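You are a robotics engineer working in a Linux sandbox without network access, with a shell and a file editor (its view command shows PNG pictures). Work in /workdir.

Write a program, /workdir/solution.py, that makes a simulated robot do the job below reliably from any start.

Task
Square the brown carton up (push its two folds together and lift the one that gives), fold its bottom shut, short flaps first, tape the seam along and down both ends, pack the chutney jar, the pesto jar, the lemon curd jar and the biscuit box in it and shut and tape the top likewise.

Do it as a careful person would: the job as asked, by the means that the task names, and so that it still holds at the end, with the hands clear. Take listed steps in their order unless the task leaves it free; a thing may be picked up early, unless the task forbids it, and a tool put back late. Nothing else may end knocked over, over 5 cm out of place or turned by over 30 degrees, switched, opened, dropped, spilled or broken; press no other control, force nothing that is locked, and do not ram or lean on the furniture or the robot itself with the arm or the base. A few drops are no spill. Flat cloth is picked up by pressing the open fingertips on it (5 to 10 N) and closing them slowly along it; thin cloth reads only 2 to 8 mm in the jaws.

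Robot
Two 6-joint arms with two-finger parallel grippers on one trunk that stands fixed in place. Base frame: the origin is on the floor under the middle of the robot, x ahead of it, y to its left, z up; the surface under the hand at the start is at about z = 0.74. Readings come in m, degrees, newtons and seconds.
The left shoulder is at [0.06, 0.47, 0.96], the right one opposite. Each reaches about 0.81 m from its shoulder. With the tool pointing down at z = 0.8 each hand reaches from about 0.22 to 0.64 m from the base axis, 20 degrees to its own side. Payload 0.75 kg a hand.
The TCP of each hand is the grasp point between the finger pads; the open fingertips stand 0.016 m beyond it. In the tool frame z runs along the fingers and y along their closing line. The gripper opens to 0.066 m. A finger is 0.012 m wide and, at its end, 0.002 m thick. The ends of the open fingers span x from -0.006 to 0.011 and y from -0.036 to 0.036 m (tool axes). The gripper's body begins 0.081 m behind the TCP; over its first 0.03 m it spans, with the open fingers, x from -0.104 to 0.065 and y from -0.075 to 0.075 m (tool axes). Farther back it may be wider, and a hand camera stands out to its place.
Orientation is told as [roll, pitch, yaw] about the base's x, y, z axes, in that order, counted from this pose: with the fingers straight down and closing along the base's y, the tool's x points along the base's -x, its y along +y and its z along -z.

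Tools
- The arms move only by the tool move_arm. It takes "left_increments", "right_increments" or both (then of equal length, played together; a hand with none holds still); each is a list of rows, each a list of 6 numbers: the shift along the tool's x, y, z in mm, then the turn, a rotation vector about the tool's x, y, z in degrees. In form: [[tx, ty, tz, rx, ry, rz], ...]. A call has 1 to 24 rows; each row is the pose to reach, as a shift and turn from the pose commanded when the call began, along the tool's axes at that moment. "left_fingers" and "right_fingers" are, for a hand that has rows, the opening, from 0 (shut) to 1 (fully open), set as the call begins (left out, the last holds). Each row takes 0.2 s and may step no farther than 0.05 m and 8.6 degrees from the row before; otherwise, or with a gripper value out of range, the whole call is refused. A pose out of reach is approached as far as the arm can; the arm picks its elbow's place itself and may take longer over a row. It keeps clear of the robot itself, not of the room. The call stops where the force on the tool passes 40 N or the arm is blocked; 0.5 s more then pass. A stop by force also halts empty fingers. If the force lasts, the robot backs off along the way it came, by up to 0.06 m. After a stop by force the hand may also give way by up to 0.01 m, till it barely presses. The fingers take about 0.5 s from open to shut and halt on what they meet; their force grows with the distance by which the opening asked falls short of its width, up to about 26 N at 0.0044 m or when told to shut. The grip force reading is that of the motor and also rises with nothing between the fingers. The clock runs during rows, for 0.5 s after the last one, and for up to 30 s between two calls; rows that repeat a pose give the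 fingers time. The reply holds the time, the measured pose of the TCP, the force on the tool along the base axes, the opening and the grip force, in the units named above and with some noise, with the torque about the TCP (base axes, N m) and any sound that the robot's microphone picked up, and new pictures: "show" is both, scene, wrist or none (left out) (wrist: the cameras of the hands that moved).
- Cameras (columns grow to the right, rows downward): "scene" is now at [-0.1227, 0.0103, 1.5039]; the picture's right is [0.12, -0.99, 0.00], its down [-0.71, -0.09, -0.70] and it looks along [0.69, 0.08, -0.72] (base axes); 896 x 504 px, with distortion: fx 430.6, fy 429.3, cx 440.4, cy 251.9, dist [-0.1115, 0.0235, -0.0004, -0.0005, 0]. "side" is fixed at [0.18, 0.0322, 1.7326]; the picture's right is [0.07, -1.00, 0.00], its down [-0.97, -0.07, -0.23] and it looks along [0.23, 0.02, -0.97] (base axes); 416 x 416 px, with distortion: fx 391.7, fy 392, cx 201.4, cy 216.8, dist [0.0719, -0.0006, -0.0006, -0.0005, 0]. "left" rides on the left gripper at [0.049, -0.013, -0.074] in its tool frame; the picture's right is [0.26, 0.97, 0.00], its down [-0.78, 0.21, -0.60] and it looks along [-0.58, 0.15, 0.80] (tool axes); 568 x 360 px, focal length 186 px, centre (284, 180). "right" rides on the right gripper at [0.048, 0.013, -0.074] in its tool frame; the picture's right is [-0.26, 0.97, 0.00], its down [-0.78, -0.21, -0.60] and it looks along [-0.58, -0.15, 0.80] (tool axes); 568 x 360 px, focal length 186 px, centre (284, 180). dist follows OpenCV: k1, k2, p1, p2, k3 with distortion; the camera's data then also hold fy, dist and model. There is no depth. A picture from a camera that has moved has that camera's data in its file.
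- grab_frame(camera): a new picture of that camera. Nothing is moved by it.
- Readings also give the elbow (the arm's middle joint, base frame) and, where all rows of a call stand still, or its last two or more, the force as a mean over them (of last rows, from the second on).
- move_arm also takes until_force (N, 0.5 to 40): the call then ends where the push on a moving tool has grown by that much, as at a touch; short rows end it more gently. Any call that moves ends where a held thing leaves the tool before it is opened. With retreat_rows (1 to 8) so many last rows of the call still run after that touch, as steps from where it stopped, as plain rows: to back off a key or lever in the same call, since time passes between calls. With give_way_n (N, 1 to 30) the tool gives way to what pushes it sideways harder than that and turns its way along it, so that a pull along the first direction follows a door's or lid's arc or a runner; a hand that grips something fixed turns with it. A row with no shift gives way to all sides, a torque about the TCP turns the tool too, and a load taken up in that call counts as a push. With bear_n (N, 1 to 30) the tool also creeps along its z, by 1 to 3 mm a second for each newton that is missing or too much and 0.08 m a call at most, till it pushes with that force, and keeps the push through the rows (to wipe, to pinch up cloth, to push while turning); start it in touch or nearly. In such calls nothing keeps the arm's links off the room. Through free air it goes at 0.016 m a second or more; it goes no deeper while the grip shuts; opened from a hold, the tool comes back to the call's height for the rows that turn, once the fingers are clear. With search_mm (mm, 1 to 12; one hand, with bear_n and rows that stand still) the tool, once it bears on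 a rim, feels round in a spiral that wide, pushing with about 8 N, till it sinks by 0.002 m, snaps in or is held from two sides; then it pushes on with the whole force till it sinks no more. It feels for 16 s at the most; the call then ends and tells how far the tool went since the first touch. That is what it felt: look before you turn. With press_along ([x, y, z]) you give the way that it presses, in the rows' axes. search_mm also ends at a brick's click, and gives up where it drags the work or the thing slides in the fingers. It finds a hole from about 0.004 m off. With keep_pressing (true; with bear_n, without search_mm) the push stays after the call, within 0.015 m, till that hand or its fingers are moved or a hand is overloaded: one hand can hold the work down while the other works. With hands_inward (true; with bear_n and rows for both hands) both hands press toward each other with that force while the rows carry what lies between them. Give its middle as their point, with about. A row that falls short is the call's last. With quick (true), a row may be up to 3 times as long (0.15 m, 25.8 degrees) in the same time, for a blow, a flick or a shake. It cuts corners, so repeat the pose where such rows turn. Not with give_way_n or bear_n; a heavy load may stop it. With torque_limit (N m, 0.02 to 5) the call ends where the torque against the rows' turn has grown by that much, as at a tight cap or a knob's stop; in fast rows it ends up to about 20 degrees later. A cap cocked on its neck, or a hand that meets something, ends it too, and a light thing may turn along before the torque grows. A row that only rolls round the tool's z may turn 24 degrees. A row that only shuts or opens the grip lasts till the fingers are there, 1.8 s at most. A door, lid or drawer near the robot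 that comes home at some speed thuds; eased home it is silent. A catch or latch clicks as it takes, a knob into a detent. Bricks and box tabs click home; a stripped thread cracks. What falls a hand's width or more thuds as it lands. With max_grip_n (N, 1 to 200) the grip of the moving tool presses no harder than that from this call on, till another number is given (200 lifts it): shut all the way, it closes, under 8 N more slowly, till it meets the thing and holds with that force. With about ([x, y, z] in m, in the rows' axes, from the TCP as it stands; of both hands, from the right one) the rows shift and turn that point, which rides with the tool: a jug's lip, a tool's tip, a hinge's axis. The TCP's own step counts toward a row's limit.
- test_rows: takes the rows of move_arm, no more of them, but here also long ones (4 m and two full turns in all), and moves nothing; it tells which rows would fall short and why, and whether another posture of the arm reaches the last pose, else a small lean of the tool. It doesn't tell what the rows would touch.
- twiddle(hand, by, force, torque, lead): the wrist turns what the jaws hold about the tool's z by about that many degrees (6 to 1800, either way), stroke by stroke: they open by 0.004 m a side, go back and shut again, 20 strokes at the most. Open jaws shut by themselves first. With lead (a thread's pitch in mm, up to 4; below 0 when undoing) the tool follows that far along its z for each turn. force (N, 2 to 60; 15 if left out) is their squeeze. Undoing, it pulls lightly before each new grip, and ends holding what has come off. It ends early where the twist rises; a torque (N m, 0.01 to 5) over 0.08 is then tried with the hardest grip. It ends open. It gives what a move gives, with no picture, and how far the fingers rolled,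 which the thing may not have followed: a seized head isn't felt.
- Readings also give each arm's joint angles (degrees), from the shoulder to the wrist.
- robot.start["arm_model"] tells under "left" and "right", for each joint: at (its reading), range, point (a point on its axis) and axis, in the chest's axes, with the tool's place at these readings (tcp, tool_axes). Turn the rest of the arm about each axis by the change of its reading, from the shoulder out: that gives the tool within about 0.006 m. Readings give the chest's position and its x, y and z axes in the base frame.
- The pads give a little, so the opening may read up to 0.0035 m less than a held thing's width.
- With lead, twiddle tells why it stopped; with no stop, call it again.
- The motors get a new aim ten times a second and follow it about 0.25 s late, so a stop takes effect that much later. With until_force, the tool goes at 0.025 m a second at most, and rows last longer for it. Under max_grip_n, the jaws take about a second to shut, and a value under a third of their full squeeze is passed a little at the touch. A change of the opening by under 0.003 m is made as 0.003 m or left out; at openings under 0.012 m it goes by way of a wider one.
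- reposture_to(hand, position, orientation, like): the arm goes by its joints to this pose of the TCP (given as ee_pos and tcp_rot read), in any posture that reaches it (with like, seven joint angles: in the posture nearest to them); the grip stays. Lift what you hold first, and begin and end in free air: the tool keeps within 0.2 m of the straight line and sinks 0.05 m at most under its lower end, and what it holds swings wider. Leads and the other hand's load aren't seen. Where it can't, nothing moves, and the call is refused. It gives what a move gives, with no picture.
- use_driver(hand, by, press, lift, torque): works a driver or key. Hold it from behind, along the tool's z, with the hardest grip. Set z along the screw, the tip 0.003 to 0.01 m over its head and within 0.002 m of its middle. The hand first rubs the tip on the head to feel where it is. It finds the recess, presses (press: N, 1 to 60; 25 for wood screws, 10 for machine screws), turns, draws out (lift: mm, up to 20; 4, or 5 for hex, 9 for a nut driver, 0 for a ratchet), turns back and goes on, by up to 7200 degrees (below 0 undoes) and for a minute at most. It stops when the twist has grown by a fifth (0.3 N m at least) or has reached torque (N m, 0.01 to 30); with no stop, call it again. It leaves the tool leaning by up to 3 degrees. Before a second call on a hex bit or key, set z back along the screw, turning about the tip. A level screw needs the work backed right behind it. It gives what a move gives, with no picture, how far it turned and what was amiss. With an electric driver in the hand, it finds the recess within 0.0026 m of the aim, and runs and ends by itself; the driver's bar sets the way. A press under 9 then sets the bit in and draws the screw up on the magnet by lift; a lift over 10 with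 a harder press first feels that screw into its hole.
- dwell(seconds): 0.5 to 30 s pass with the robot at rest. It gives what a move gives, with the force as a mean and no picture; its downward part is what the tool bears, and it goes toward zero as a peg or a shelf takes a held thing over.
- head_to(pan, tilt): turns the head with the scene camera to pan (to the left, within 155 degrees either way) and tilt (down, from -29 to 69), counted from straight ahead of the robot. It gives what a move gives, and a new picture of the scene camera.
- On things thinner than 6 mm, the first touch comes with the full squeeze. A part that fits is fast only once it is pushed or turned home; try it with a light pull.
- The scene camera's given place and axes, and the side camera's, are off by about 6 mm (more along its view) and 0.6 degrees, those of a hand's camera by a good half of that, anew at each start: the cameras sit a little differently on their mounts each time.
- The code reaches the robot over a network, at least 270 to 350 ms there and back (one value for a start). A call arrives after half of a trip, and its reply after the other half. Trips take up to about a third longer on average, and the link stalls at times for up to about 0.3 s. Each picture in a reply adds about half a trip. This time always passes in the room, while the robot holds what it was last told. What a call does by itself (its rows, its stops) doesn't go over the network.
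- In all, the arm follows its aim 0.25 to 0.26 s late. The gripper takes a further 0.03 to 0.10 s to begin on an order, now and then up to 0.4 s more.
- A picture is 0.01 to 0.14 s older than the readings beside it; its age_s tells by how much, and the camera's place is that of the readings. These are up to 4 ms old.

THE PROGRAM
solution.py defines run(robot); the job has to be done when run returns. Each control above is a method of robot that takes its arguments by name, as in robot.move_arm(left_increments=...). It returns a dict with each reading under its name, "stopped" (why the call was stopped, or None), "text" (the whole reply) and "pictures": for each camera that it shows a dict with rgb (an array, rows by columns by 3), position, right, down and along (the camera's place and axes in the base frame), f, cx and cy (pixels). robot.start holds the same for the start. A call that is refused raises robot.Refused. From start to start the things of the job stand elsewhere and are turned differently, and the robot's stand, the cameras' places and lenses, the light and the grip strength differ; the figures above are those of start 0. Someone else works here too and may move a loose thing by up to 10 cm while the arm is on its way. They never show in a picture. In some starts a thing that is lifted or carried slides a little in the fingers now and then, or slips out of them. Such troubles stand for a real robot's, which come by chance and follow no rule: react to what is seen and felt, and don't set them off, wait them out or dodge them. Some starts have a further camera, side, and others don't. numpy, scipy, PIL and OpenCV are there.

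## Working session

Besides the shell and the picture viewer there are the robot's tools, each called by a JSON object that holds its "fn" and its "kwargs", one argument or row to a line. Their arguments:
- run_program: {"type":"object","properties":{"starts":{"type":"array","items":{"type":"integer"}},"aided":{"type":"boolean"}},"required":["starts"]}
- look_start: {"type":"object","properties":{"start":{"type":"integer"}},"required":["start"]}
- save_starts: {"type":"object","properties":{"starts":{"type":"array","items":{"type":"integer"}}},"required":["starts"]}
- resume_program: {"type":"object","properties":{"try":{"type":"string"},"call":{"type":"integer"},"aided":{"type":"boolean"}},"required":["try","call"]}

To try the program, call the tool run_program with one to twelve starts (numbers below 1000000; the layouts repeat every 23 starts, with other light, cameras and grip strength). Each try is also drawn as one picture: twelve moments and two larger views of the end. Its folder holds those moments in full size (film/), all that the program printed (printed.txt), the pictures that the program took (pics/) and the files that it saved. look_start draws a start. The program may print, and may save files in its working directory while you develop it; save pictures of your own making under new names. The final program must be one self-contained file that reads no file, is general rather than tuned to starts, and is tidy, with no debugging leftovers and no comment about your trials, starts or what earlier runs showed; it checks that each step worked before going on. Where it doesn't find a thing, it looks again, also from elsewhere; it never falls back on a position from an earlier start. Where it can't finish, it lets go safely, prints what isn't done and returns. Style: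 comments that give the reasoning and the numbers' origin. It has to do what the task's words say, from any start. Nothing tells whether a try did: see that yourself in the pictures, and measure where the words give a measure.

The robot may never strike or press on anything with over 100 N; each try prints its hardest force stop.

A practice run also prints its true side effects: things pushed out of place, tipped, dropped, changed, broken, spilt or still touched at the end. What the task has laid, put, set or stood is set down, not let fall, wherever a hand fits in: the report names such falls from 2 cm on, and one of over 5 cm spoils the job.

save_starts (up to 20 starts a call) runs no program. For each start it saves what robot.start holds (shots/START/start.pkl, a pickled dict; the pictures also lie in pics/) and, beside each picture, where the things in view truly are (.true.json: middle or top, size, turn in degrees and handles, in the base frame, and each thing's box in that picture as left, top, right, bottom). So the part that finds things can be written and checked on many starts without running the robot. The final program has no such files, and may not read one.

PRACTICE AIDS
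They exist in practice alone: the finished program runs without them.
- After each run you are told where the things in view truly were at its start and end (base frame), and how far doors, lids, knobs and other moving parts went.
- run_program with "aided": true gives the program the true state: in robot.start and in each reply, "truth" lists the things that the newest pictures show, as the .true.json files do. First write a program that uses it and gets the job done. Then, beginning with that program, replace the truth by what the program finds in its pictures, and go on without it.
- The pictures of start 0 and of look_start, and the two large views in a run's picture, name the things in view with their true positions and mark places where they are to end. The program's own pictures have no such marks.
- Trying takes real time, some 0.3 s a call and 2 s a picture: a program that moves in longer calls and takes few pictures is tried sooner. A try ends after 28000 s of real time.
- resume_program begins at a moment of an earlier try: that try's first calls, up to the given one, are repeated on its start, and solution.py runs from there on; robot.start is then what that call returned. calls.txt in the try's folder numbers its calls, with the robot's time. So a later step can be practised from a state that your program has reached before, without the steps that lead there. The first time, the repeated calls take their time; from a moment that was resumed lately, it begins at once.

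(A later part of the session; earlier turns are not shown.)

```bash
cd /workdir && wc -l src/*.py && cat mk.sh && cat dev/x.py
```

```text
   369 src/a_core.py
   317 src/b_vision.py
   129 src/b_vision2.py
   201 src/c_room.py
   396 src/d_square.py
   255 src/e_flaps.py
   228 src/f_tape.py
   110 src/g_turn.py
   190 src/h_pack.py
    82 src/z_run.py
  2277 total
#!/bin/bash
cd /workdir; cat src/*.py dev/hooks.py "$@" > solution.py; python3 -m py_compile solution.py
WATCH=()
def marked(name):
    f=globals()[name]
    def g(job,*a):
        job.mark(name+"'"*sum(t.rstrip("'")==name for t in job.hist)); return f(job,*a)
    g.__name__=name; globals()[name]=g; return f,g
_m=dict(marked(n) for n in 'get_ready square_up lift_tube fold_flaps fold_short_flaps fold_left_flap take_gun lay_tape check_tape turn_over spread_flaps pack let_go'.split())
STAGES=tuple((_m.get(s,s),n) for s,n in STAGES)
def print(*a):
    e=sys.exc_info()[1]
    log('**',JOB.body.n,*a,*(['%s:%d'%(f.name,f.lineno) for f in traceback.extract_tb(e.__traceback__)[1:] if f.name!='g'] if e else [])); builtins.print(*a)
def run(robot,resume=None):
    """resume=(run, mark, index of the stage, steps to finish that stage with)"""
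    global JOB; JOB=job=Job(robot); first=0
    try:
        if resume:
            job.restore(*resume[:2]); first=resume[2]
            if len(resume)>3:
                try:
                    for s in resume[3]: s(job)
                    first+=1
                except Failed as e: print(e); let_go(job); look_again(job,STAGES[first][0])
        for stage,name in STAGES[first:LAST]:
            if not see_through(job,stage,name): print('NOT DONE',name); break
        else: print('ALL DONE')
    except Exception as e: print('CRASH',repr(e))
    job.mark('end'); job.peek('end')
    if QUIET: job.body.call('head_to',pan=150,tilt=-25)
LAST=None; QUIET=True
```

```bash
cd /workdir && cat src/a_core.py
```

```text
import contextlib
import functools
import itertools
import re
import warnings

import cv2
import numpy as np
from scipy import ndimage, optimize
from scipy.spatial.transform import Rotation

warnings.filterwarnings("ignore", message="Gimbal lock")


class Failed(Exception):
    """A step did not work."""


class Stopped(Failed):
    """The robot ended a move early: by force, blocked, or because a held thing left the hand."""


# ----------------------------------------------------------------------------
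# Geometry.  A pose is a pair (position, rotation matrix) in the base frame.
# ----------------------------------------------------------------------------
X, Y, Z = np.eye(3)
FINGERS_DOWN = np.diag([-1.0, 1.0, -1.0])


def vec(*parts):
    return np.array(parts, float)


def unit(v):
    return np.asarray(v, float) / np.linalg.norm(v)


def flat(v):
    return np.asarray(v, float) * (1, 1, 0)


def heading(degrees):
    return vec(np.cos(np.radians(degrees)), np.sin(np.radians(degrees)), 0)


def bearing(v):
    return float(np.degrees(np.arctan2(v[1], v[0])))


def wrap(degrees, period=360):
    return (degrees + period / 2) % period - period / 2


def spin(degrees):
    return cv2.Rodrigues(np.radians(vec(*degrees)))[0]


def turn(axis, degrees):
    return spin(unit(axis) * degrees)


def rotvec(matrix):
    return np.degrees(Rotation.from_matrix(matrix).as_rotvec())


def tool_axes(along, back):
    """Tool frame whose fingers point `along` and whose x (the camera's side) is nearest to `back`."""
    z = unit(along)
    x = unit(back - (back @ z) * z)
    return np.column_stack([x, np.cross(z, x), z])


def leaning(toward, tilt):
    """Fingers `tilt` degrees up from straight down toward a level direction, camera below."""
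    s, c = np.sin(np.radians(tilt)), np.cos(np.radians(tilt))
    return tool_axes(toward * s - Z * c, -toward * c - Z * s)


TIP = 0.016  # the fingertips stand this far beyond the TCP


def tips_at(point, axes):
    return point - axes[:, 2] * TIP, axes


# ----------------------------------------------------------------------------
# The arms.  Link lengths and joint ranges are those of robot.start["arm_model"].
# ----------------------------------------------------------------------------
UPPER_ARM = vec(0.05955, 0, 0.3)
FOREARM, HAND = 0.3, 0.1998
REACH = 0.596  # from shoulder to wrist, 1 cm short of the straight arm
RANGES = np.array([[-175, 175], [-104, 70], [2, 178], [-175, 175], [-105, 126], [-175, 175]], float)
STIFFNESS = vec(84, 265, 240, 64, 120, 20)  # N m / rad, from the force readings while pressing


class Arm:
    """Kinematics of one arm, and the command that brings its soft joints to a wanted pose."""

    def __init__(self, name):
        self.name = name
        self.sign = 1 if name == "right" else -1
        self.shoulder = vec(0.06, -0.47 * self.sign, 0.96)
        self.nose = Z * TIP  # the point that pushes, in the tool's frame
        self.load = 0.0, self.nose  # weight (N) and middle of what the hand holds
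        self.offsets = np.zeros(6)  # true joint angles minus read ones, see calibrate()

    def read(self, reply):
        name = self.name
        axes = Rotation.from_euler("xyz", reply[name + "_tcp_rot"], degrees=True).as_matrix()
        self.told = vec(*reply[name + "_ee_pos"]), axes @ FINGERS_DOWN
        self.told_joints = np.delete(vec(*reply[name + "_joint angles"]), 2)
        self.pose = self.corrected(self.told, self.told_joints, self.offsets)
        self.joints = self.told_joints + self.offsets
        self.force = vec(*reply[name + "_wrist_force"])
        self.gap = reply[name + "_finger_gap"]

    def corrected(self, pose, q, offsets):
        """Where a thing on the hand truly is that is told to be at `pose` with the joints reading q."""
        told, true = self.chain(q)[2], self.chain(q + offsets)[2]
        change = true[1] @ told[1].T
        return true[0] + change @ (pose[0] - told[0]), change @ pose[1]

    def take_stock(self):
        """Begin anew from where the arm is."""
        self.goal, self.goal_joints = self.pose, self.joints
        self.lean = np.zeros(6)
        self.trim = np.zeros(6)
        self.push = np.zeros(3)

    def lose_command(self):
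        """The command is about the pose that is read; `lost` stays set till it is known for sure."""
        self.take_stock()
        self.sent, self.lost = self.told, True

    def chain(self, q):
        """Elbow, wrist and tool pose at these joint angles."""
        axes = turn(Z, self.sign * q[0]) @ turn(Y, q[1])
        elbow = self.shoulder + axes @ UPPER_ARM
        axes = axes @ turn(Y, q[2] - 90)
        wrist = elbow + axes[:, 0] * FOREARM
        axes = axes @ turn(X, self.sign * q[3]) @ turn(Y, q[4]) @ turn(X, self.sign * q[5])
        return elbow, wrist, (wrist + axes[:, 0] * HAND, axes[:, ::-1] * (-1, 1, 1))

    def postures(self, pose):
        """The two elbow-up solutions (wrist plain, wrist flipped), or none when out of reach."""
        position, axes = pose
        wrist = position - axes[:, 2] * HAND - self.shoulder
        upper, span, out = np.linalg.norm(UPPER_ARM), np.linalg.norm(wrist), np.hypot(*wrist[:2])
        cosine = (upper ** 2 + span ** 2 - FOREARM ** 2) / (2 * upper * span)
        if abs(cosine) > 1:
            return []
        rise = np.arctan2(wrist[2], out) + np.arccos(cosine)
        slope = np.degrees(np.arctan2(wrist[2] - upper * np.sin(rise), out - upper * np.cos(rise)))
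        shoulder = 90 - np.degrees(rise + np.arctan2(UPPER_ARM[0], UPPER_ARM[2]))
        forearm = turn(Z, bearing(wrist)) @ turn(Y, -slope)
        a, b, c = Rotation.from_matrix(forearm.T @ (axes * (-1, 1, 1))[:, ::-1]).as_euler("XYX", degrees=True)
        arm = self.sign * bearing(wrist), shoulder, 90 - slope - shoulder
        return [vec(*arm, self.sign * a, b, self.sign * c),
                vec(*arm, wrap(self.sign * a + 180), -b, wrap(self.sign * c + 180))]

    def posture(self, pose):
        """The posture with the plain wrist, which all steps use."""
        found = self.postures(self.within_reach(pose))
        if not found or room(found[0] - self.offsets) < 0:
            raise Failed(f"the {self.name} arm cannot reach {np.round(pose[0], 3)}")
        return found[0]

    def span(self, pose):
        return np.linalg.norm(pose[0] - pose[1][:, 2] * HAND - self.shoulder)

    def within_reach(self, pose):
        """The pose, its wrist swung about the fingertips toward the shoulder as far as the arm's length asks."""
        tips = pose[0] + pose[1][:, 2] * TIP
        for lean in range(50):
            leant = tips_at(tips, turn(np.cross(pose[1][:, 2], tips - self.shoulder), lean) @ pose[1])
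            if self.span(leant) <= REACH:
                break
        return leant

    def nearest(self, pose, q):
        """The posture that a continuous motion from q takes; rolls may run past their ranges."""
        found = [q + wrap(p - q) for p in self.postures(pose)]
        return min(found, key=lambda p: np.abs(p - q).sum()) if found else None

    def bending(self, pose):
        """By how many degrees shoulder or elbow turn on the way from the goal to this pose."""
        q = self.nearest(pose, self.goal_joints)
        return 0 if q is None else abs(q - self.goal_joints)[:3].max()

    def aim(self, pose):
        """Make `pose` the goal and return the command for it: goal plus sag plus friction lag."""
        q = self.nearest(pose, self.goal_joints)
        if q is None or room(q - self.offsets) < 0:
            raise Failed(f"the {self.name} arm cannot reach {np.round(pose[0], 3)}")
        self.lean = np.clip(self.lean + (q - self.goal_joints) / 0.2, -1, 1)
        self.trim = self.trim * np.exp(-np.linalg.norm(pose[0] - self.goal[0]) / 0.15)  # it only holds where it was measured
        self.goal, self.goal_joints = pose, q
        # Fitted to the joint readings in free air: gravity pulls shoulder and elbow down, and a moving
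        # joint trails by its friction, which in the shoulder grows with the hand's lever (degrees).
        lever = np.linalg.norm(flat(pose[0] - pose[1][:, 2] * HAND * 0.6 - self.shoulder))
        sag = vec(0, 2.75 * lever - 0.25, 0.5, 0, 0, 0)
        friction = vec(0.15, 1.8 * lever - 0.05, 0.53, 0.2, 0.22, 0.22)
        give = self.give(q, self.push, self.nose) + self.give(q, Z * self.load[0], self.load[1])
        command = q - self.offsets - sag + self.lean * friction + self.trim + give
        return self.chain(np.clip(command, *RANGES.T))[2]

    def give(self, q, force, point):
        """By how many degrees the joints must be sent past q for this point of the tool to exert this force."""
        if not force.any():
            return 0
        points = [pose[0] + pose[1] @ point for *_, pose in map(self.chain, [q, *(q + np.eye(6) * 0.1)])]
        return np.degrees((points[1:] - points[0]) @ force / np.radians(0.1) / STIFFNESS)

    @property
    def lag(self):
        """How far the tool has stayed behind its goal: about 2 mm in free air, more against a thing."""
        return self.goal[0] - self.pose[0]

    @property
    def tips(self):
        return self.pose[0] + self.pose[1][:, 2] * TIP

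    def shifted(self, by):
        return self.goal[0] + by, self.goal[1]


def room(q):
    """Degrees left to the nearest joint limit."""
    return float(np.minimum(q - RANGES[:, 0], RANGES[:, 1] - q).min())


def between(start, end, count):
    swing = Rotation.from_matrix(start[1].T @ end[1]).as_rotvec()
    return [(start[0] + (end[0] - start[0]) * t, start[1] @ Rotation.from_rotvec(swing * t).as_matrix())
            for t in np.arange(1, count + 1) / count]


def increment(base, pose):
    return [*map(float, base[1].T @ (pose[0] - base[0]) * 1000), *map(float, rotvec(base[1].T @ pose[1]))]


class Body:
    """Both arms, moved by poses in the base frame."""

    def __init__(self, robot):
        self.robot = robot
        self.left, self.right = self.arms = Arm("left"), Arm("right")
        self.heard = []
        for arm in self.arms:
            arm.read(robot.start)
            arm.lose_command()

    def call(self, name, **arguments):
        reply = getattr(self.robot, name)(**arguments)
        if "left_ee_pos" in reply:
            for arm in self.arms:
                arm.read(reply)
        for line in reply["text"].splitlines():
            if line.startswith("heard"):
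                self.heard += re.findall("rip|snap|thud", line)
        return reply

    def reposture(self, arm, q):
        """Go to these joint angles by the robot's own planner, which also makes the command known."""
        arm.goal_joints, arm.lean, arm.trim = q, np.zeros(6), np.zeros(6)
        position, axes = arm.aim(arm.chain(q)[2])
        self.call("reposture_to", hand=arm.name, position=position.tolist(), like=np.insert(q, 2, 0).tolist(),
                  orientation=Rotation.from_matrix(axes @ FINGERS_DOWN).as_euler("xyz", degrees=True).tolist())
        arm.sent, arm.lost = (position, axes), False

    def move(self, paths, step=0.03, swing=6.0, fingers=None, push=None, rest=0, **options):
        """Play {arm: pose or list of poses} together.

        step (m) and swing (degrees) limit a row of 0.2 s, as do 4 N and 6 degrees in shoulder or elbow (faster,
        their friction reads as 40 N); rest adds rows that stand still; push is {arm: force} that the fingertips
        are to exert from the first of the poses on.
        """
        fingers, push = fingers or {}, push or {}
        paths = {arm: [arm.within_reach(pose) for pose in ([path] if isinstance(path, tuple) else path)]
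                 for arm, path in paths.items()}
        for arm in (*fingers, *push):
            paths.setdefault(arm, [arm.goal])
        rows = {arm: [] for arm in paths}
        for i in range(max(map(len, paths.values()))):
            ends = {arm: path[min(i, len(path) - 1)] for arm, path in paths.items()}
            gains = {arm: push.get(arm, arm.push) - arm.push for arm in paths}
            count = int(np.ceil(max(max(np.linalg.norm(end[0] - arm.goal[0]) / step, np.linalg.norm(gains[arm]) / 4,
                                        np.linalg.norm(rotvec(arm.goal[1].T @ end[1])) / swing, arm.bending(end) / 6, 1)
                                    for arm, end in ends.items()) - 1e-6))
            for arm, end in ends.items():
                for pose in between(arm.goal, end, count):
                    arm.push = arm.push + gains[arm] / count
                    rows[arm].append(arm.aim(pose))
        self.send({arm: poses + poses[-1:] * rest for arm, poses in rows.items()}, fingers, **options)

    def send(self, commands, fingers=None, **options):
        """Send {arm: commanded poses}, with rows added where a step is over the robot's limit."""
        rows = {arm: [arm.sent] for arm in commands}
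        for poses in zip(*commands.values()):
            steps = [increment(rows[arm][-1], pose) for arm, pose in zip(rows, poses)]
            count = 1 + int(max(max(np.linalg.norm(step[:3]) / 49, np.linalg.norm(step[3:]) / 8.4) for step in steps))
            for arm, pose in zip(rows, poses):
                rows[arm] += between(rows[arm][-1], pose, count)
        for first in range(1, len(next(iter(rows.values()))), 24):
            arguments = dict(options)
            for arm, poses in rows.items():
                arguments[arm.name + "_increments"] = [increment(arm.sent, pose) for pose in poses[first:first + 24]]
                if fingers and arm in fingers and first == 1:
                    arguments[arm.name + "_fingers"] = float(fingers[arm])
            reply = self.call("move_arm", **arguments)
            for arm, poses in rows.items():
                arm.sent = poses[first:first + 24][-1]
            stopped = reply["stopped"] or ("out of reach" if "out of reach" in reply["text"] else None)
            if stopped:
                row = re.search(r"row (\d+) \((\w+) hand", stopped)
                for arm in self.arms:
                    arm.lose_command()
                    if row and row[2] != arm.name and arm in rows:  # the other moving hand keeps that row's command
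                        arm.sent = rows[arm][:first + int(row[1])][-1]
                raise Stopped(stopped.split(";")[0].split(" (the readings")[0])

    def settle(self, *arms):
        """In free air: take out what the readings show to be left of the error."""
        rows = {}
        for arm in arms:
            error = arm.goal_joints - arm.nearest(arm.pose, arm.goal_joints)
            error[3:] *= abs(arm.goal_joints[4]) > 12  # a straight wrist's rolls are ill-defined
            lean = np.clip(arm.lean + error / 0.2, -1, 1)
            arm.lean, arm.trim = lean, np.clip(arm.trim + 0.8 * error, -2.5, 2.5)
            rows[arm] = [arm.aim(arm.goal)]
        self.send(rows)

    def place(self, paths, **options):
        """Move through free air and settle."""
        self.move(paths, **options)
        self.settle(*paths)

    def grip(self, fingers, **options):
        for arm in fingers:
            arm.lean = np.zeros(6)  # the moving fingers shake the joints loose, which would then run on by up to 7 mm
        self.move({arm: arm.goal for arm in fingers})
        self.move({}, fingers=fingers, rest=3, **options)  # only rows without any shift wait for the fingers

    def travel(self, targets, **options):
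        """Go by the joints to {arm: joint angles or pose}; the caller sees to it that the way is free."""
        targets = {arm: arm.posture(aim) if isinstance(aim, tuple) else aim for arm, aim in targets.items()}
        count = max(np.max(np.abs(q - arm.goal_joints) / (3.5, 3, 4, 5, 4, 6)) for arm, q in targets.items())
        shares = np.linspace(0, 1, int(count) + 2)[1:]
        self.move({arm: [arm.chain(arm.goal_joints + (q - arm.goal_joints) * t)[2] for t in shares]
                   for arm, q in targets.items()}, step=0.045, swing=7.5, **options)
        for arm in targets:
            if arm.lost:
                self.reposture(arm, arm.goal_joints)

    def feel(self, ways, reach, lag=0.004, step=0.004):
        """Advance {arm: direction} in steps till each arm trails by `lag`, so touches something.

        The pose readings are steady, while the force readings carry up to 15 N of friction; only the upward
        one, with about 5 N, is of use too.  Returns the arms that touched within `reach`.
        """
        ways, touched = dict(ways), []
        for _ in range(int(np.ceil(reach / step))):
            self.move({arm: arm.shifted(way * step) for arm, way in ways.items()})
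            for arm in [arm for arm, way in ways.items() if arm.lag @ way > lag or -arm.force[2] * way[2] > 12]:
                touched.append(arm)
                del ways[arm]
            if not ways:
                break
        return touched
```

```bash
cd /workdir && cat src/d_square.py
```

```text
# ----------------------------------------------------------------------------
# Squaring the carton.  It comes flat with its bottom flaps toward the robot.  `origin` is on the table under
# the middle of its lower long wall, and `across` runs from its left fold to its right one.
# ----------------------------------------------------------------------------
def flat_frame(carton):
    return flat(carton.wall(LEFT)[0]) + Z * TABLE, unit(flat(carton.along))


def footprint(origin, across, spare=0.0):
    up = np.cross(Z, across) * (HEIGHT / 2 + FLAP)
    start, end = origin - across * LENGTH / 2, origin + across * (LENGTH / 2 + WIDTH + spare)
    return rim(np.array([start - up, start + up, end + up, end - up]))


def corner_at(point, toward, tilt):
    """The shut, leaning hand with the upper corner of its 12 mm wide fingertips at `point`."""
    axes = leaning(toward, tilt)
    return tips_at(point + axes[:, 0] * 0.006, axes)


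def beside_folds(body, origin, across, gap, height):
    """The push only buckles the carton where it acts on the creases themselves, 3.5 and 9 mm above the table.

    A fingertip that stands on the table meets them with its upper corner when it leans by 15 and by 42 degrees.
    """
    return {body.left: corner_at(origin - across * (LENGTH / 2 + gap) + Z * (height + 0.003), across, 15),
            body.right: corner_at(origin + across * (LENGTH / 2 + WIDTH + gap) + Z * (height + 0.008), -across, 42)}


def in_fold(crease, across, angle):
    """The right hand with its fingertip's corner in the notch of the fold, which turns half as fast as the
    wall that rises from `crease`; and the way from there to the other fold.
    """
    wall = turn(np.cross(across, Z), angle) @ across * WIDTH
    return corner_at(crease + wall, -across, np.interp(angle, (20, 50, 90), (42, 25, 3))), -unit(across * LENGTH + wall)


def opening(stop, crease, across):
    """Left pose, right pose, way to push and the tube, stage by stage; the left fingertips begin at `stop`.

    The creases spring back by 50 degrees, so the tube is opened to 80 to stay open at 30.  The rising left
    wall would meet the left hand's camera: that hand leans away, a little sideways to keep its wrist bent.
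    Meanwhile the tube is handed to the right, so that it does not lean over the tray, and turned to where
    the right wrist stays bent when it takes the flap.  It trails the fingertips by some 15 mm.
    """
    for angle, aside, lean, share in ((46, 0.01, 15, 0), (50, 0.04, 22, 0.5), (62, 0.06, 33, 1), (82, 0.07, 42, 1),
                                      (62, 0.06, 33, 1), (48, 0.05, 22, 1), (32, 0.04, 15, 1)):
        swing = turn(Z, (-72 - bearing(across)) * share)
        way, tips = swing @ across, stop + across * aside
        axes = tool_axes(way * np.tan(np.radians(lean)) + np.cross(way, Z) * (lean - 15) / 90 - Z, -way)
        there = tips + swing @ (crease - stop)
        yield tips_at(tips, axes), *in_fold(there, way, angle), lying(there - way * (LENGTH / 2 + 0.015), way, 28)


def roof_grasp(carton, back, lift, dip):
    """The right hand at the lying tube's upper bottom flap, its fingers `dip` degrees below level.

    Dipped like the forearm, by about 50 degrees, they swerve to the right to keep the wrist bent.
    """
    across = unit(flat(carton.along))
    up = np.cross(Z, across)
    point = carton.crease(RIGHT)[0] + across * 0.02 - up * (0.05 + back) + Z * lift
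    return point, turn(Z, np.interp(dip, (30, 50), (0, -22))) @ tool_axes(turn(across, -dip) @ up, across)


# There is no room behind the flap for a straight way in: the lower finger swings under its edge.
ROOF_WAY = (0.035, 0.03, 50), (0.018, 0.005, 40), (0, 0, 28)


def squaring_place(job):
    """Where, between tray and tape gun, the hands have the most room for squaring the carton."""
    body, obstacles = job.body, job.obstacles()

    def margins(origin, across):
        outline = footprint(origin, across)
        yield min(distance(outline, obstacles), 0.64 - outline[:, 0].max(), origin[0] - across[0] * 0.12 - job.edge)
        for arm, pose in beside_folds(body, origin, across, 0.018, 0).items():
            yield leeway(arm, pose, obstacles)
        stages = list(opening(origin - across * LENGTH / 2, origin + across * LENGTH / 2, across))
        for stage in ROOF_WAY[-2:]:
            yield leeway(body.right, roof_grasp(stages[-1][3], *stage), obstacles)
        for pose, *_ in stages[3::3]:
            yield leeway(body.left, pose, obstacles) + 0.005

    best = -1, None
    for x, y, yaw in itertools.product(np.arange(0.35, 0.47, 0.015), np.arange(-0.2, 0.04, 0.015), range(-105, -44, 5)):
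        place, cost, merit = (vec(x, y, TABLE), heading(yaw)), 0.05 * np.hypot(x - 0.39, y + 0.1) + 0.0001 * abs(yaw + 70), 1
        for margin in margins(*place):
            merit = min(merit, min(margin, 0.03) - cost)
            if merit < best[0]:
                break
        else:
            best = merit, place
    return best[1]


def pads(spots, origin, across, height=0.0):
    """The open hands on {arm: (across, up)} of the flat carton.  Fingertips only grip within 15 degrees of upright."""
    poses = {}
    for arm, (right, up) in spots.items():
        spot = origin + across * right + np.cross(Z, across) * up + Z * height
        poses[arm] = tips_at(spot, leaning(unit(flat(spot - arm.shoulder)), 12 if arm.name == "left" else 4))
    return poses


def plan_drag(job, start, goal):
    """Where the hands press on the flat carton, and the way they slide it by, between the tray and the tape gun."""
    body, obstacles = job.body, job.obstacles()
    farthest = max(0.64, footprint(*start)[:, 0].max()) + 0.01
    choices = [{body.left: (-0.055, up), body.right: (0.19, 0)} for up in (0, -0.04, -0.08, 0.04, 0.08)]

    def clearance(frame):
        outline = footprint(*frame)
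        return min(distance(outline, obstacles), farthest - outline[:, 0].max(), 0.02)

    def reach(spots, frame):
        return min(leeway(arm, pose, obstacles) for arm, pose in pads(spots, *frame, 0.02).items())

    def route(bulge, late):
        """Poses about the carton's middle, with a bulge in the way and the turn made early or late."""
        ends = [origin + across * WIDTH / 2 for origin, across in (start, goal)]
        for share in np.linspace(0, 1, 9):
            across = heading(bearing(start[1]) + wrap(bearing(goal[1]) - bearing(start[1])) * share ** late)
            yield ends[0] + (ends[1] - ends[0]) * share + bulge * np.sin(share * np.pi) - across * WIDTH / 2, across

    ways = [list(route(vec(x, y, 0), late)) for x in (0, -0.03) for y in (0, 0.03, -0.03) for late in (1, 0.4, 2.5)]
    for way, spots in itertools.product(sorted(ways, key=lambda way: -sum(map(clearance, way))), choices):
        if all(reach(spots, frame) > 0.005 for frame in way):
            return spots, way
    # One hand cannot turn the carton; it only brings it to where the other one reaches.
    frames = [(start[0] + vec(x, y, 0), start[1]) for x in np.arange(0.02, -0.15, -0.02) for y in np.arange(-0.02, 0.2, 0.02)]
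    end = max(frames, key=lambda frame: min(clearance(frame), frame[0][0] - job.edge - 0.04,
                                            max(reach(spots, frame) for spots in choices[::2]))
              - 0.02 * np.linalg.norm(frame[0] - goal[0]))
    return {body.right: (WIDTH / 2, 0)}, [start, end]


def drag_flat(job, goal, tolerance):
    """Slide the flat carton under the fingertips till no point of it is farther from its goal than `tolerance`."""
    body = job.body
    for _ in range(8):
        start = flat_frame(job.locate(FLAT))
        if np.linalg.norm(footprint(*start) - footprint(*goal), axis=1).max() < tolerance:
            return
        hands, way = plan_drag(job, start, goal)
        body.travel(pads(hands, *start, 0.11), fingers=dict.fromkeys(hands, 1))
        body.place(pads(hands, *start, 0.035))
        if np.linalg.norm(flat_frame(job.locate(FLAT))[0] - start[0]) < 0.015:  # still where it was
            body.move(pads(hands, *start, 0.026))
            body.feel(dict.fromkeys(hands, -Z), 0.04, lag=0.0025, step=0.003)
            heights = {arm: arm.goal[0][2] - pose[0][2] for arm, pose in pads(hands, *start).items()}
            body.move({arm: [pads(hands, *frame, heights[arm])[arm] for frame in way[1:]] for arm in hands}, step=0.012, swing=3)
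            for _ in range(2):  # the soft arms trail by a centimetre and more
                body.move({arm: arm.shifted(flat(pose[0] - arm.pose[0])) for arm, pose in pads(hands, *way[-1]).items()}, step=0.012)
            body.move({arm: (arm.pose[0] + Z * 0.01, arm.goal[1]) for arm in hands})
            job.carton = lying(*way[-1])
        body.move({arm: arm.shifted(Z * 0.1) for arm in hands})
        body.travel(dict.fromkeys(hands, PARKED))
        tolerance += 0.002
    raise Failed("the flat carton does not follow the hands")


def pop_open(job, attempt):
    """Push the two folds together and lift the right one till the tube pops open, then open it wide.

    Each attempt pushes harder, and every other one a millimetre higher on the fold.  A tube that has once
    popped stays ajar.
    """
    body = job.body
    left, right = body.arms
    origin, across = flat_frame(job.carton)
    ajar = job.carton.corner if job.carton.corner > 7 else None

    def hands(height):
        poses = beside_folds(body, origin, across, 0.014, height)
        if ajar:
            poses[right] = in_fold(origin + across * (LENGTH / 2 + 0.014) + Z * (height - 0.004), across, ajar)[0]
        return poses

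    body.travel(hands(0.12), fingers={left: 0, right: 0})
    body.place(hands(0.03))
    if np.linalg.norm(flat_frame(job.locate(LYING))[0] - origin) > 0.006:
        return
    body.place(hands(0.01))
    body.feel({left: -Z} if ajar else {left: -Z, right: -Z}, 0.03, lag=0.003, step=0.003)
    body.move({left: (flat(left.goal[0]) + Z * (left.pose[0][2] - 0.004), left.goal[1]),
               right: (flat(right.goal[0]) + Z * (right.pose[0][2] + attempt % 2 * 0.001), right.goal[1])})
    if not body.feel({right: -across}, 0.11, lag=0.006 if ajar else 0.014, step=0.007):  # the left arm yields by 3 cm
        return
    right.goal = right.pose[0], right.goal[1]
    crease = right.tips - right.goal[1][:, 0] * 0.006 - turn(np.cross(across, Z), ajar or 2) @ across * WIDTH
    # It buckles at 15 to 20 N.  At 44 degrees the fold of a carton that is still flat lies 23 mm outside the arc.
    most = 0.056 * STIFFNESS[0] / np.linalg.norm(flat(right.tips - right.shoulder)) ** 2  # 60 mm of lag count as blocked
    for angle, force in ((2, 6), (6, 12), (10, 18), (14, 21), (21, 12), (32, 7), (44, 6))[5 if ajar else 0:]:
        pose, way = in_fold(crease, across, angle)
        body.move({right: pose}, push={right: way * min(force * (1 + attempt / 20), most)}, step=0.01, rest=1)
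        if abs(right.lag @ across) > 0.012:
            body.move({right: in_fold(crease + across * 0.012, across, ajar or 2)[0]}, push={right: 0 * Z}, step=0.01)
            return
    job.carton = job.carton.changed(changes(corner=12))
    # Pushed along the table, the left fingertips would dig in.
    body.move({left: (left.pose[0] + Z * 0.005, left.goal[1])})
    for stop, pose, way, job.carton in opening(left.goal[0] + left.goal[1][:, 2] * TIP, crease, across):
        body.move({left: stop, right: pose}, push={right: way * 6}, step=0.012, swing=4)
    body.move({}, push={right: 0 * Z})


def open_tube(job):
    """From the flat carton to a tube that lies open by about 30 degrees."""
    body = job.body
    left, right = body.arms
    place = squaring_place(job)
    for attempt in range(6):
        if job.locate(LYING).corner > 23:
            return
        if job.carton.corner < 7:
            body.travel({right: PARKED})
            job.carton = lying(*flat_frame(job.carton))
            drag_flat(job, place, 0.014)
        with contextlib.suppress(Stopped):
            pop_open(job, attempt)
        across = flat_frame(job.carton)[1]
        body.move({right: [right.shifted(across * 0.015), right.shifted(across * 0.015 + Z * 0.1)],
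                   left: [left.shifted(Z * 0.03 - across * 0.015), left.shifted(Z * 0.15 - across * 0.03)]},
                  push={right: 0 * Z})
        body.travel({left: PARKED})
    raise Failed("the carton does not pop open")


def holds_card(arm):
    """A 3.5 mm board reads 2 to 4 mm in the jaws."""
    return 0.0013 < arm.gap < 0.007


def pinch(crease, outward, angle, back):
    """The hand that holds a flap by its free edge, `angle` degrees inward from upright."""
    flap = turn(np.cross(outward, Z), angle) @ Z
    return crease + flap * 0.05, tool_axes(-flap, back)


def long_flaps(body, place, yaw, corner, spreads=(0, 0)):
    """Both hands' poses on the long flaps of a tube that hangs 2 cm above `place`.

    They hold toward opposite corners, so that bringing them together squares the tube.
    """
    centre, along = place + Z * (FLAP + HEIGHT + 0.02), heading(yaw)
    side, half = np.cross(Z, along), heading(yaw + corner) * WIDTH / 2
    return {body.left: pinch(centre - half - along * 0.04, -side, -spreads[0], along),
            body.right: pinch(centre + half + along * 0.02, side, -spreads[1], along)}


def push_ahead(job):
    """Push the lying tube on, by its upper flap's edge, till the hand fits between it and the robot's platform."""
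    body, right, tube = job.body, job.body.right, job.carton
    for ahead in np.arange(0, 0.1, 0.004):
        if leeway(right, roof_grasp(tube.but(centre=tube.centre + X * ahead), *ROOF_WAY[-1]), NOTHING) > 0.006:
            break
    if ahead:
        across = unit(flat(tube.along))
        back = np.cross(across, Z)
        # The two fingers straddle the tube's centre of gravity, which is 66 mm left of the flap's middle.
        point, axes = tips_at(tube.crease(RIGHT)[0] + back * (FLAP + 0.02) - across * 0.055 - Z * 0.012, tool_axes(-Z, back))
        body.travel({right: (point + Z * 0.06, axes)}, fingers={right: 0.8})
        body.place({right: (point, axes)}, step=0.015)
        body.move({right: (point + X * (ahead + 0.022), axes)}, step=0.008)
        body.move({right: [right.shifted(back * 0.01), right.shifted(back * 0.01 + Z * 0.08)]}, step=0.015)
        job.carton = tube.but(centre=tube.centre + X * ahead)


def lift_tube(job, place):
    """Take the lying tube by its upper bottom flap and let it hang bottom up."""
    body, right = job.body, job.body.right
    push_ahead(job)
    for _ in range(3):
        body.move({right: roof_grasp(job.carton, 0.03, 0.11, 75)}, fingers={right: 0.65})
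        tube = job.locate(LYING)
        way = [roof_grasp(tube, *stage) for stage in ROOF_WAY]
        body.place({right: way[0]}, step=0.02, swing=4)
        body.place({right: way[1:]}, step=0.012, swing=4)
        body.grip({right: 0})
        if holds_card(right):
            break
        body.grip({right: 0.65})
        body.move({right: way[1::-1]}, step=0.012, swing=4)
    else:
        raise Failed("the right hand does not get hold of the tube's flap")
    job.aloft = right,
    # Turning about the level long edge keeps the tube's weight from shearing it.
    hung = long_flaps(body, place + vec(-0.035, -0.05, 0), -112, tube.corner)[right]
    body.place({right: [roof_grasp(tube, -0.01, 0.07, 32), roof_grasp(tube, -0.02, 0.135, 50),
                        roof_grasp(tube, -0.02, 0.18, 90), hung]}, step=0.015, swing=4)
    job.locate(HANGING, guess=tube.carried(roof_grasp(tube, 0, 0, 0), right.pose))


def lift_standing_tube(job, place):
    """Take a tube that already stands, but askew, by its right flap."""
    body, right = job.body, job.body.right
    tube = take_flaps(job, {right: lambda carton: nip(carton, RIGHT, carton.upper[RIGHT], carton.along, 0, 0.02)})
    job.aloft, start = (right,), right.pose
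    hung = long_flaps(body, place + vec(-0.02, -0.02, 0), np.interp(tube.corner, (30, 90), (-115, -155)), tube.corner)[right]
    body.place({right: [right.shifted(Z * 0.02), hung]}, step=0.012, swing=4)
    job.locate(HANGING, guess=tube.carried(start, right.pose))


def bend_square(job, place):
    """The left hand takes the other long flap, both bend the hanging tube square, and the right sets it down."""
    body = job.body
    left, right = body.arms
    for _ in range(3):
        along = unit(flat(job.carton.along))
        point, axes = pinch(job.carton.crease(LEFT)[0] - along * 0.04, np.cross(along, Z), 0, along)
        # Wider open, the inner finger would land on the short flap next to this one.
        body.travel({left: (point + Z * 0.06 + Y * 0.02, axes)}, fingers={left: 0.42})
        body.place({left: (point + Z * 0.045, axes)})
        body.move({left: (point, axes)}, step=0.015)
        body.grip({left: 0})
        if holds_card(left) and left.lag[2] > -0.008:
            break
        body.grip({left: 0.42})
        body.move({left: left.shifted(Z * 0.07)})
        job.locate(HANGING, left)
    else:
        raise Failed("the left hand does not get hold of the tube's flap")
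    # The creases spring back by about 47 degrees: bent to their limit of 135 they leave the tube square.
    # A crease is stiff till it has once been bent by 20 degrees.  The left flap is loosened here, for a
    # push to fold it later; the right one stays stiff, for the short flaps to square the tube against.
    for x, y, yaw, corner, spreads in (
            (-0.025, -0.03, -135, 60, (5, 5)), (-0.015, 0, -160, 90, (20, 5)), (-0.015, 0.01, -178, 112, (40, 5)),
            (-0.015, 0.01, -180, 118, (68, 5)), (-0.015, 0.01, -177, 148, (52, 5)), (-0.015, 0.01, -175, 122, (30, 5)),
            (-0.025, 0.02, -172, 104, (-8, 6))):
        if corner > min(job.carton.corner, 89):
            body.move(long_flaps(body, place + vec(x, y, 0), yaw, corner, spreads), step=0.01, swing=4)
    body.grip({left: 0.7})
    body.move({left: left.shifted(Z * 0.05 + Y * 0.03)})
    body.travel({left: PARKED})


def set_down(job, place):
    """The right hand, which holds the right long flap, stands the tube on `place`."""
    body, right = job.body, job.body.right
    over = long_flaps(body, place, bearing(TAPING), 90)[right]
    body.place({right: over}, step=0.01, swing=4)
    tube = job.locate(HANGING, guess=standing(place, TAPING).changed(changes(height=0.02)))
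    body.move({right: right.shifted(flat(place - tube.centre) - Z * 0.008)}, step=0.01)
    body.feel({right: -Z}, 0.025, lag=0.002, step=0.003)
    job.aloft = ()
    body.grip({right: 0.7})
    body.move({right: right.shifted(Z * 0.06)})
    job.locate(STANDING, guess=standing(place, TAPING).but(corner=tube.corner))


def sight_flat(job, view):
    """Seek the flat carton all over the table."""
    carton, shares = job.eyes.fit(view.search(lying(vec(0.46, -0.08, 0), -Y), 120, 60), FLAT, [view])
    job.carton = carton if shares[0] > 0.6 else None
    return job.carton


def get_ready(job):
    """Find the things, bring the flat carton between the hands and calibrate on it."""
    body = job.body
    for arm in body.arms:
        body.reposture(arm, ASIDE)
    body.call("head_to", pan=-5, tilt=52)  # the head then stays, so that its camera's calibration holds
    job.survey()
    job.seek("carton", lambda view: sight_flat(job, view), body.right, vec(0.45, -0.15, 0))
    drag_flat(job, squaring_place(job), 0.04)
    calibrate(job)
    job.survey()


def bottom_up(job):
    """The carton as it is to stand while its bottom is shut."""
    return standing(job.free_place(0.365, -0.09, TAPING, 0.08, 0.03), TAPING)


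def astray(carton, goal):
    return max(np.linalg.norm(flat(carton.crease(end)[0] - goal.crease(end)[0])) for end in (NEAR, FAR))


def square_up(job):
    """Make a square tube of the carton and stand it bottom up."""
    place = flat(bottom_up(job).centre) + Z * TABLE
    bending = vec(0.345, place[1] + 0.01, TABLE)
    if job.carton.up[2] < 0.5:
        open_tube(job)
        lift_tube(job, bending)
    else:
        lift_standing_tube(job, bending)
    if job.carton.upper[FAR] < 30:  # folded short flaps would be in the way
        bend_square(job, bending)
    set_down(job, place)
    if abs(job.carton.corner - 90) > 15:
        raise Failed("the tube does not stay square")
```

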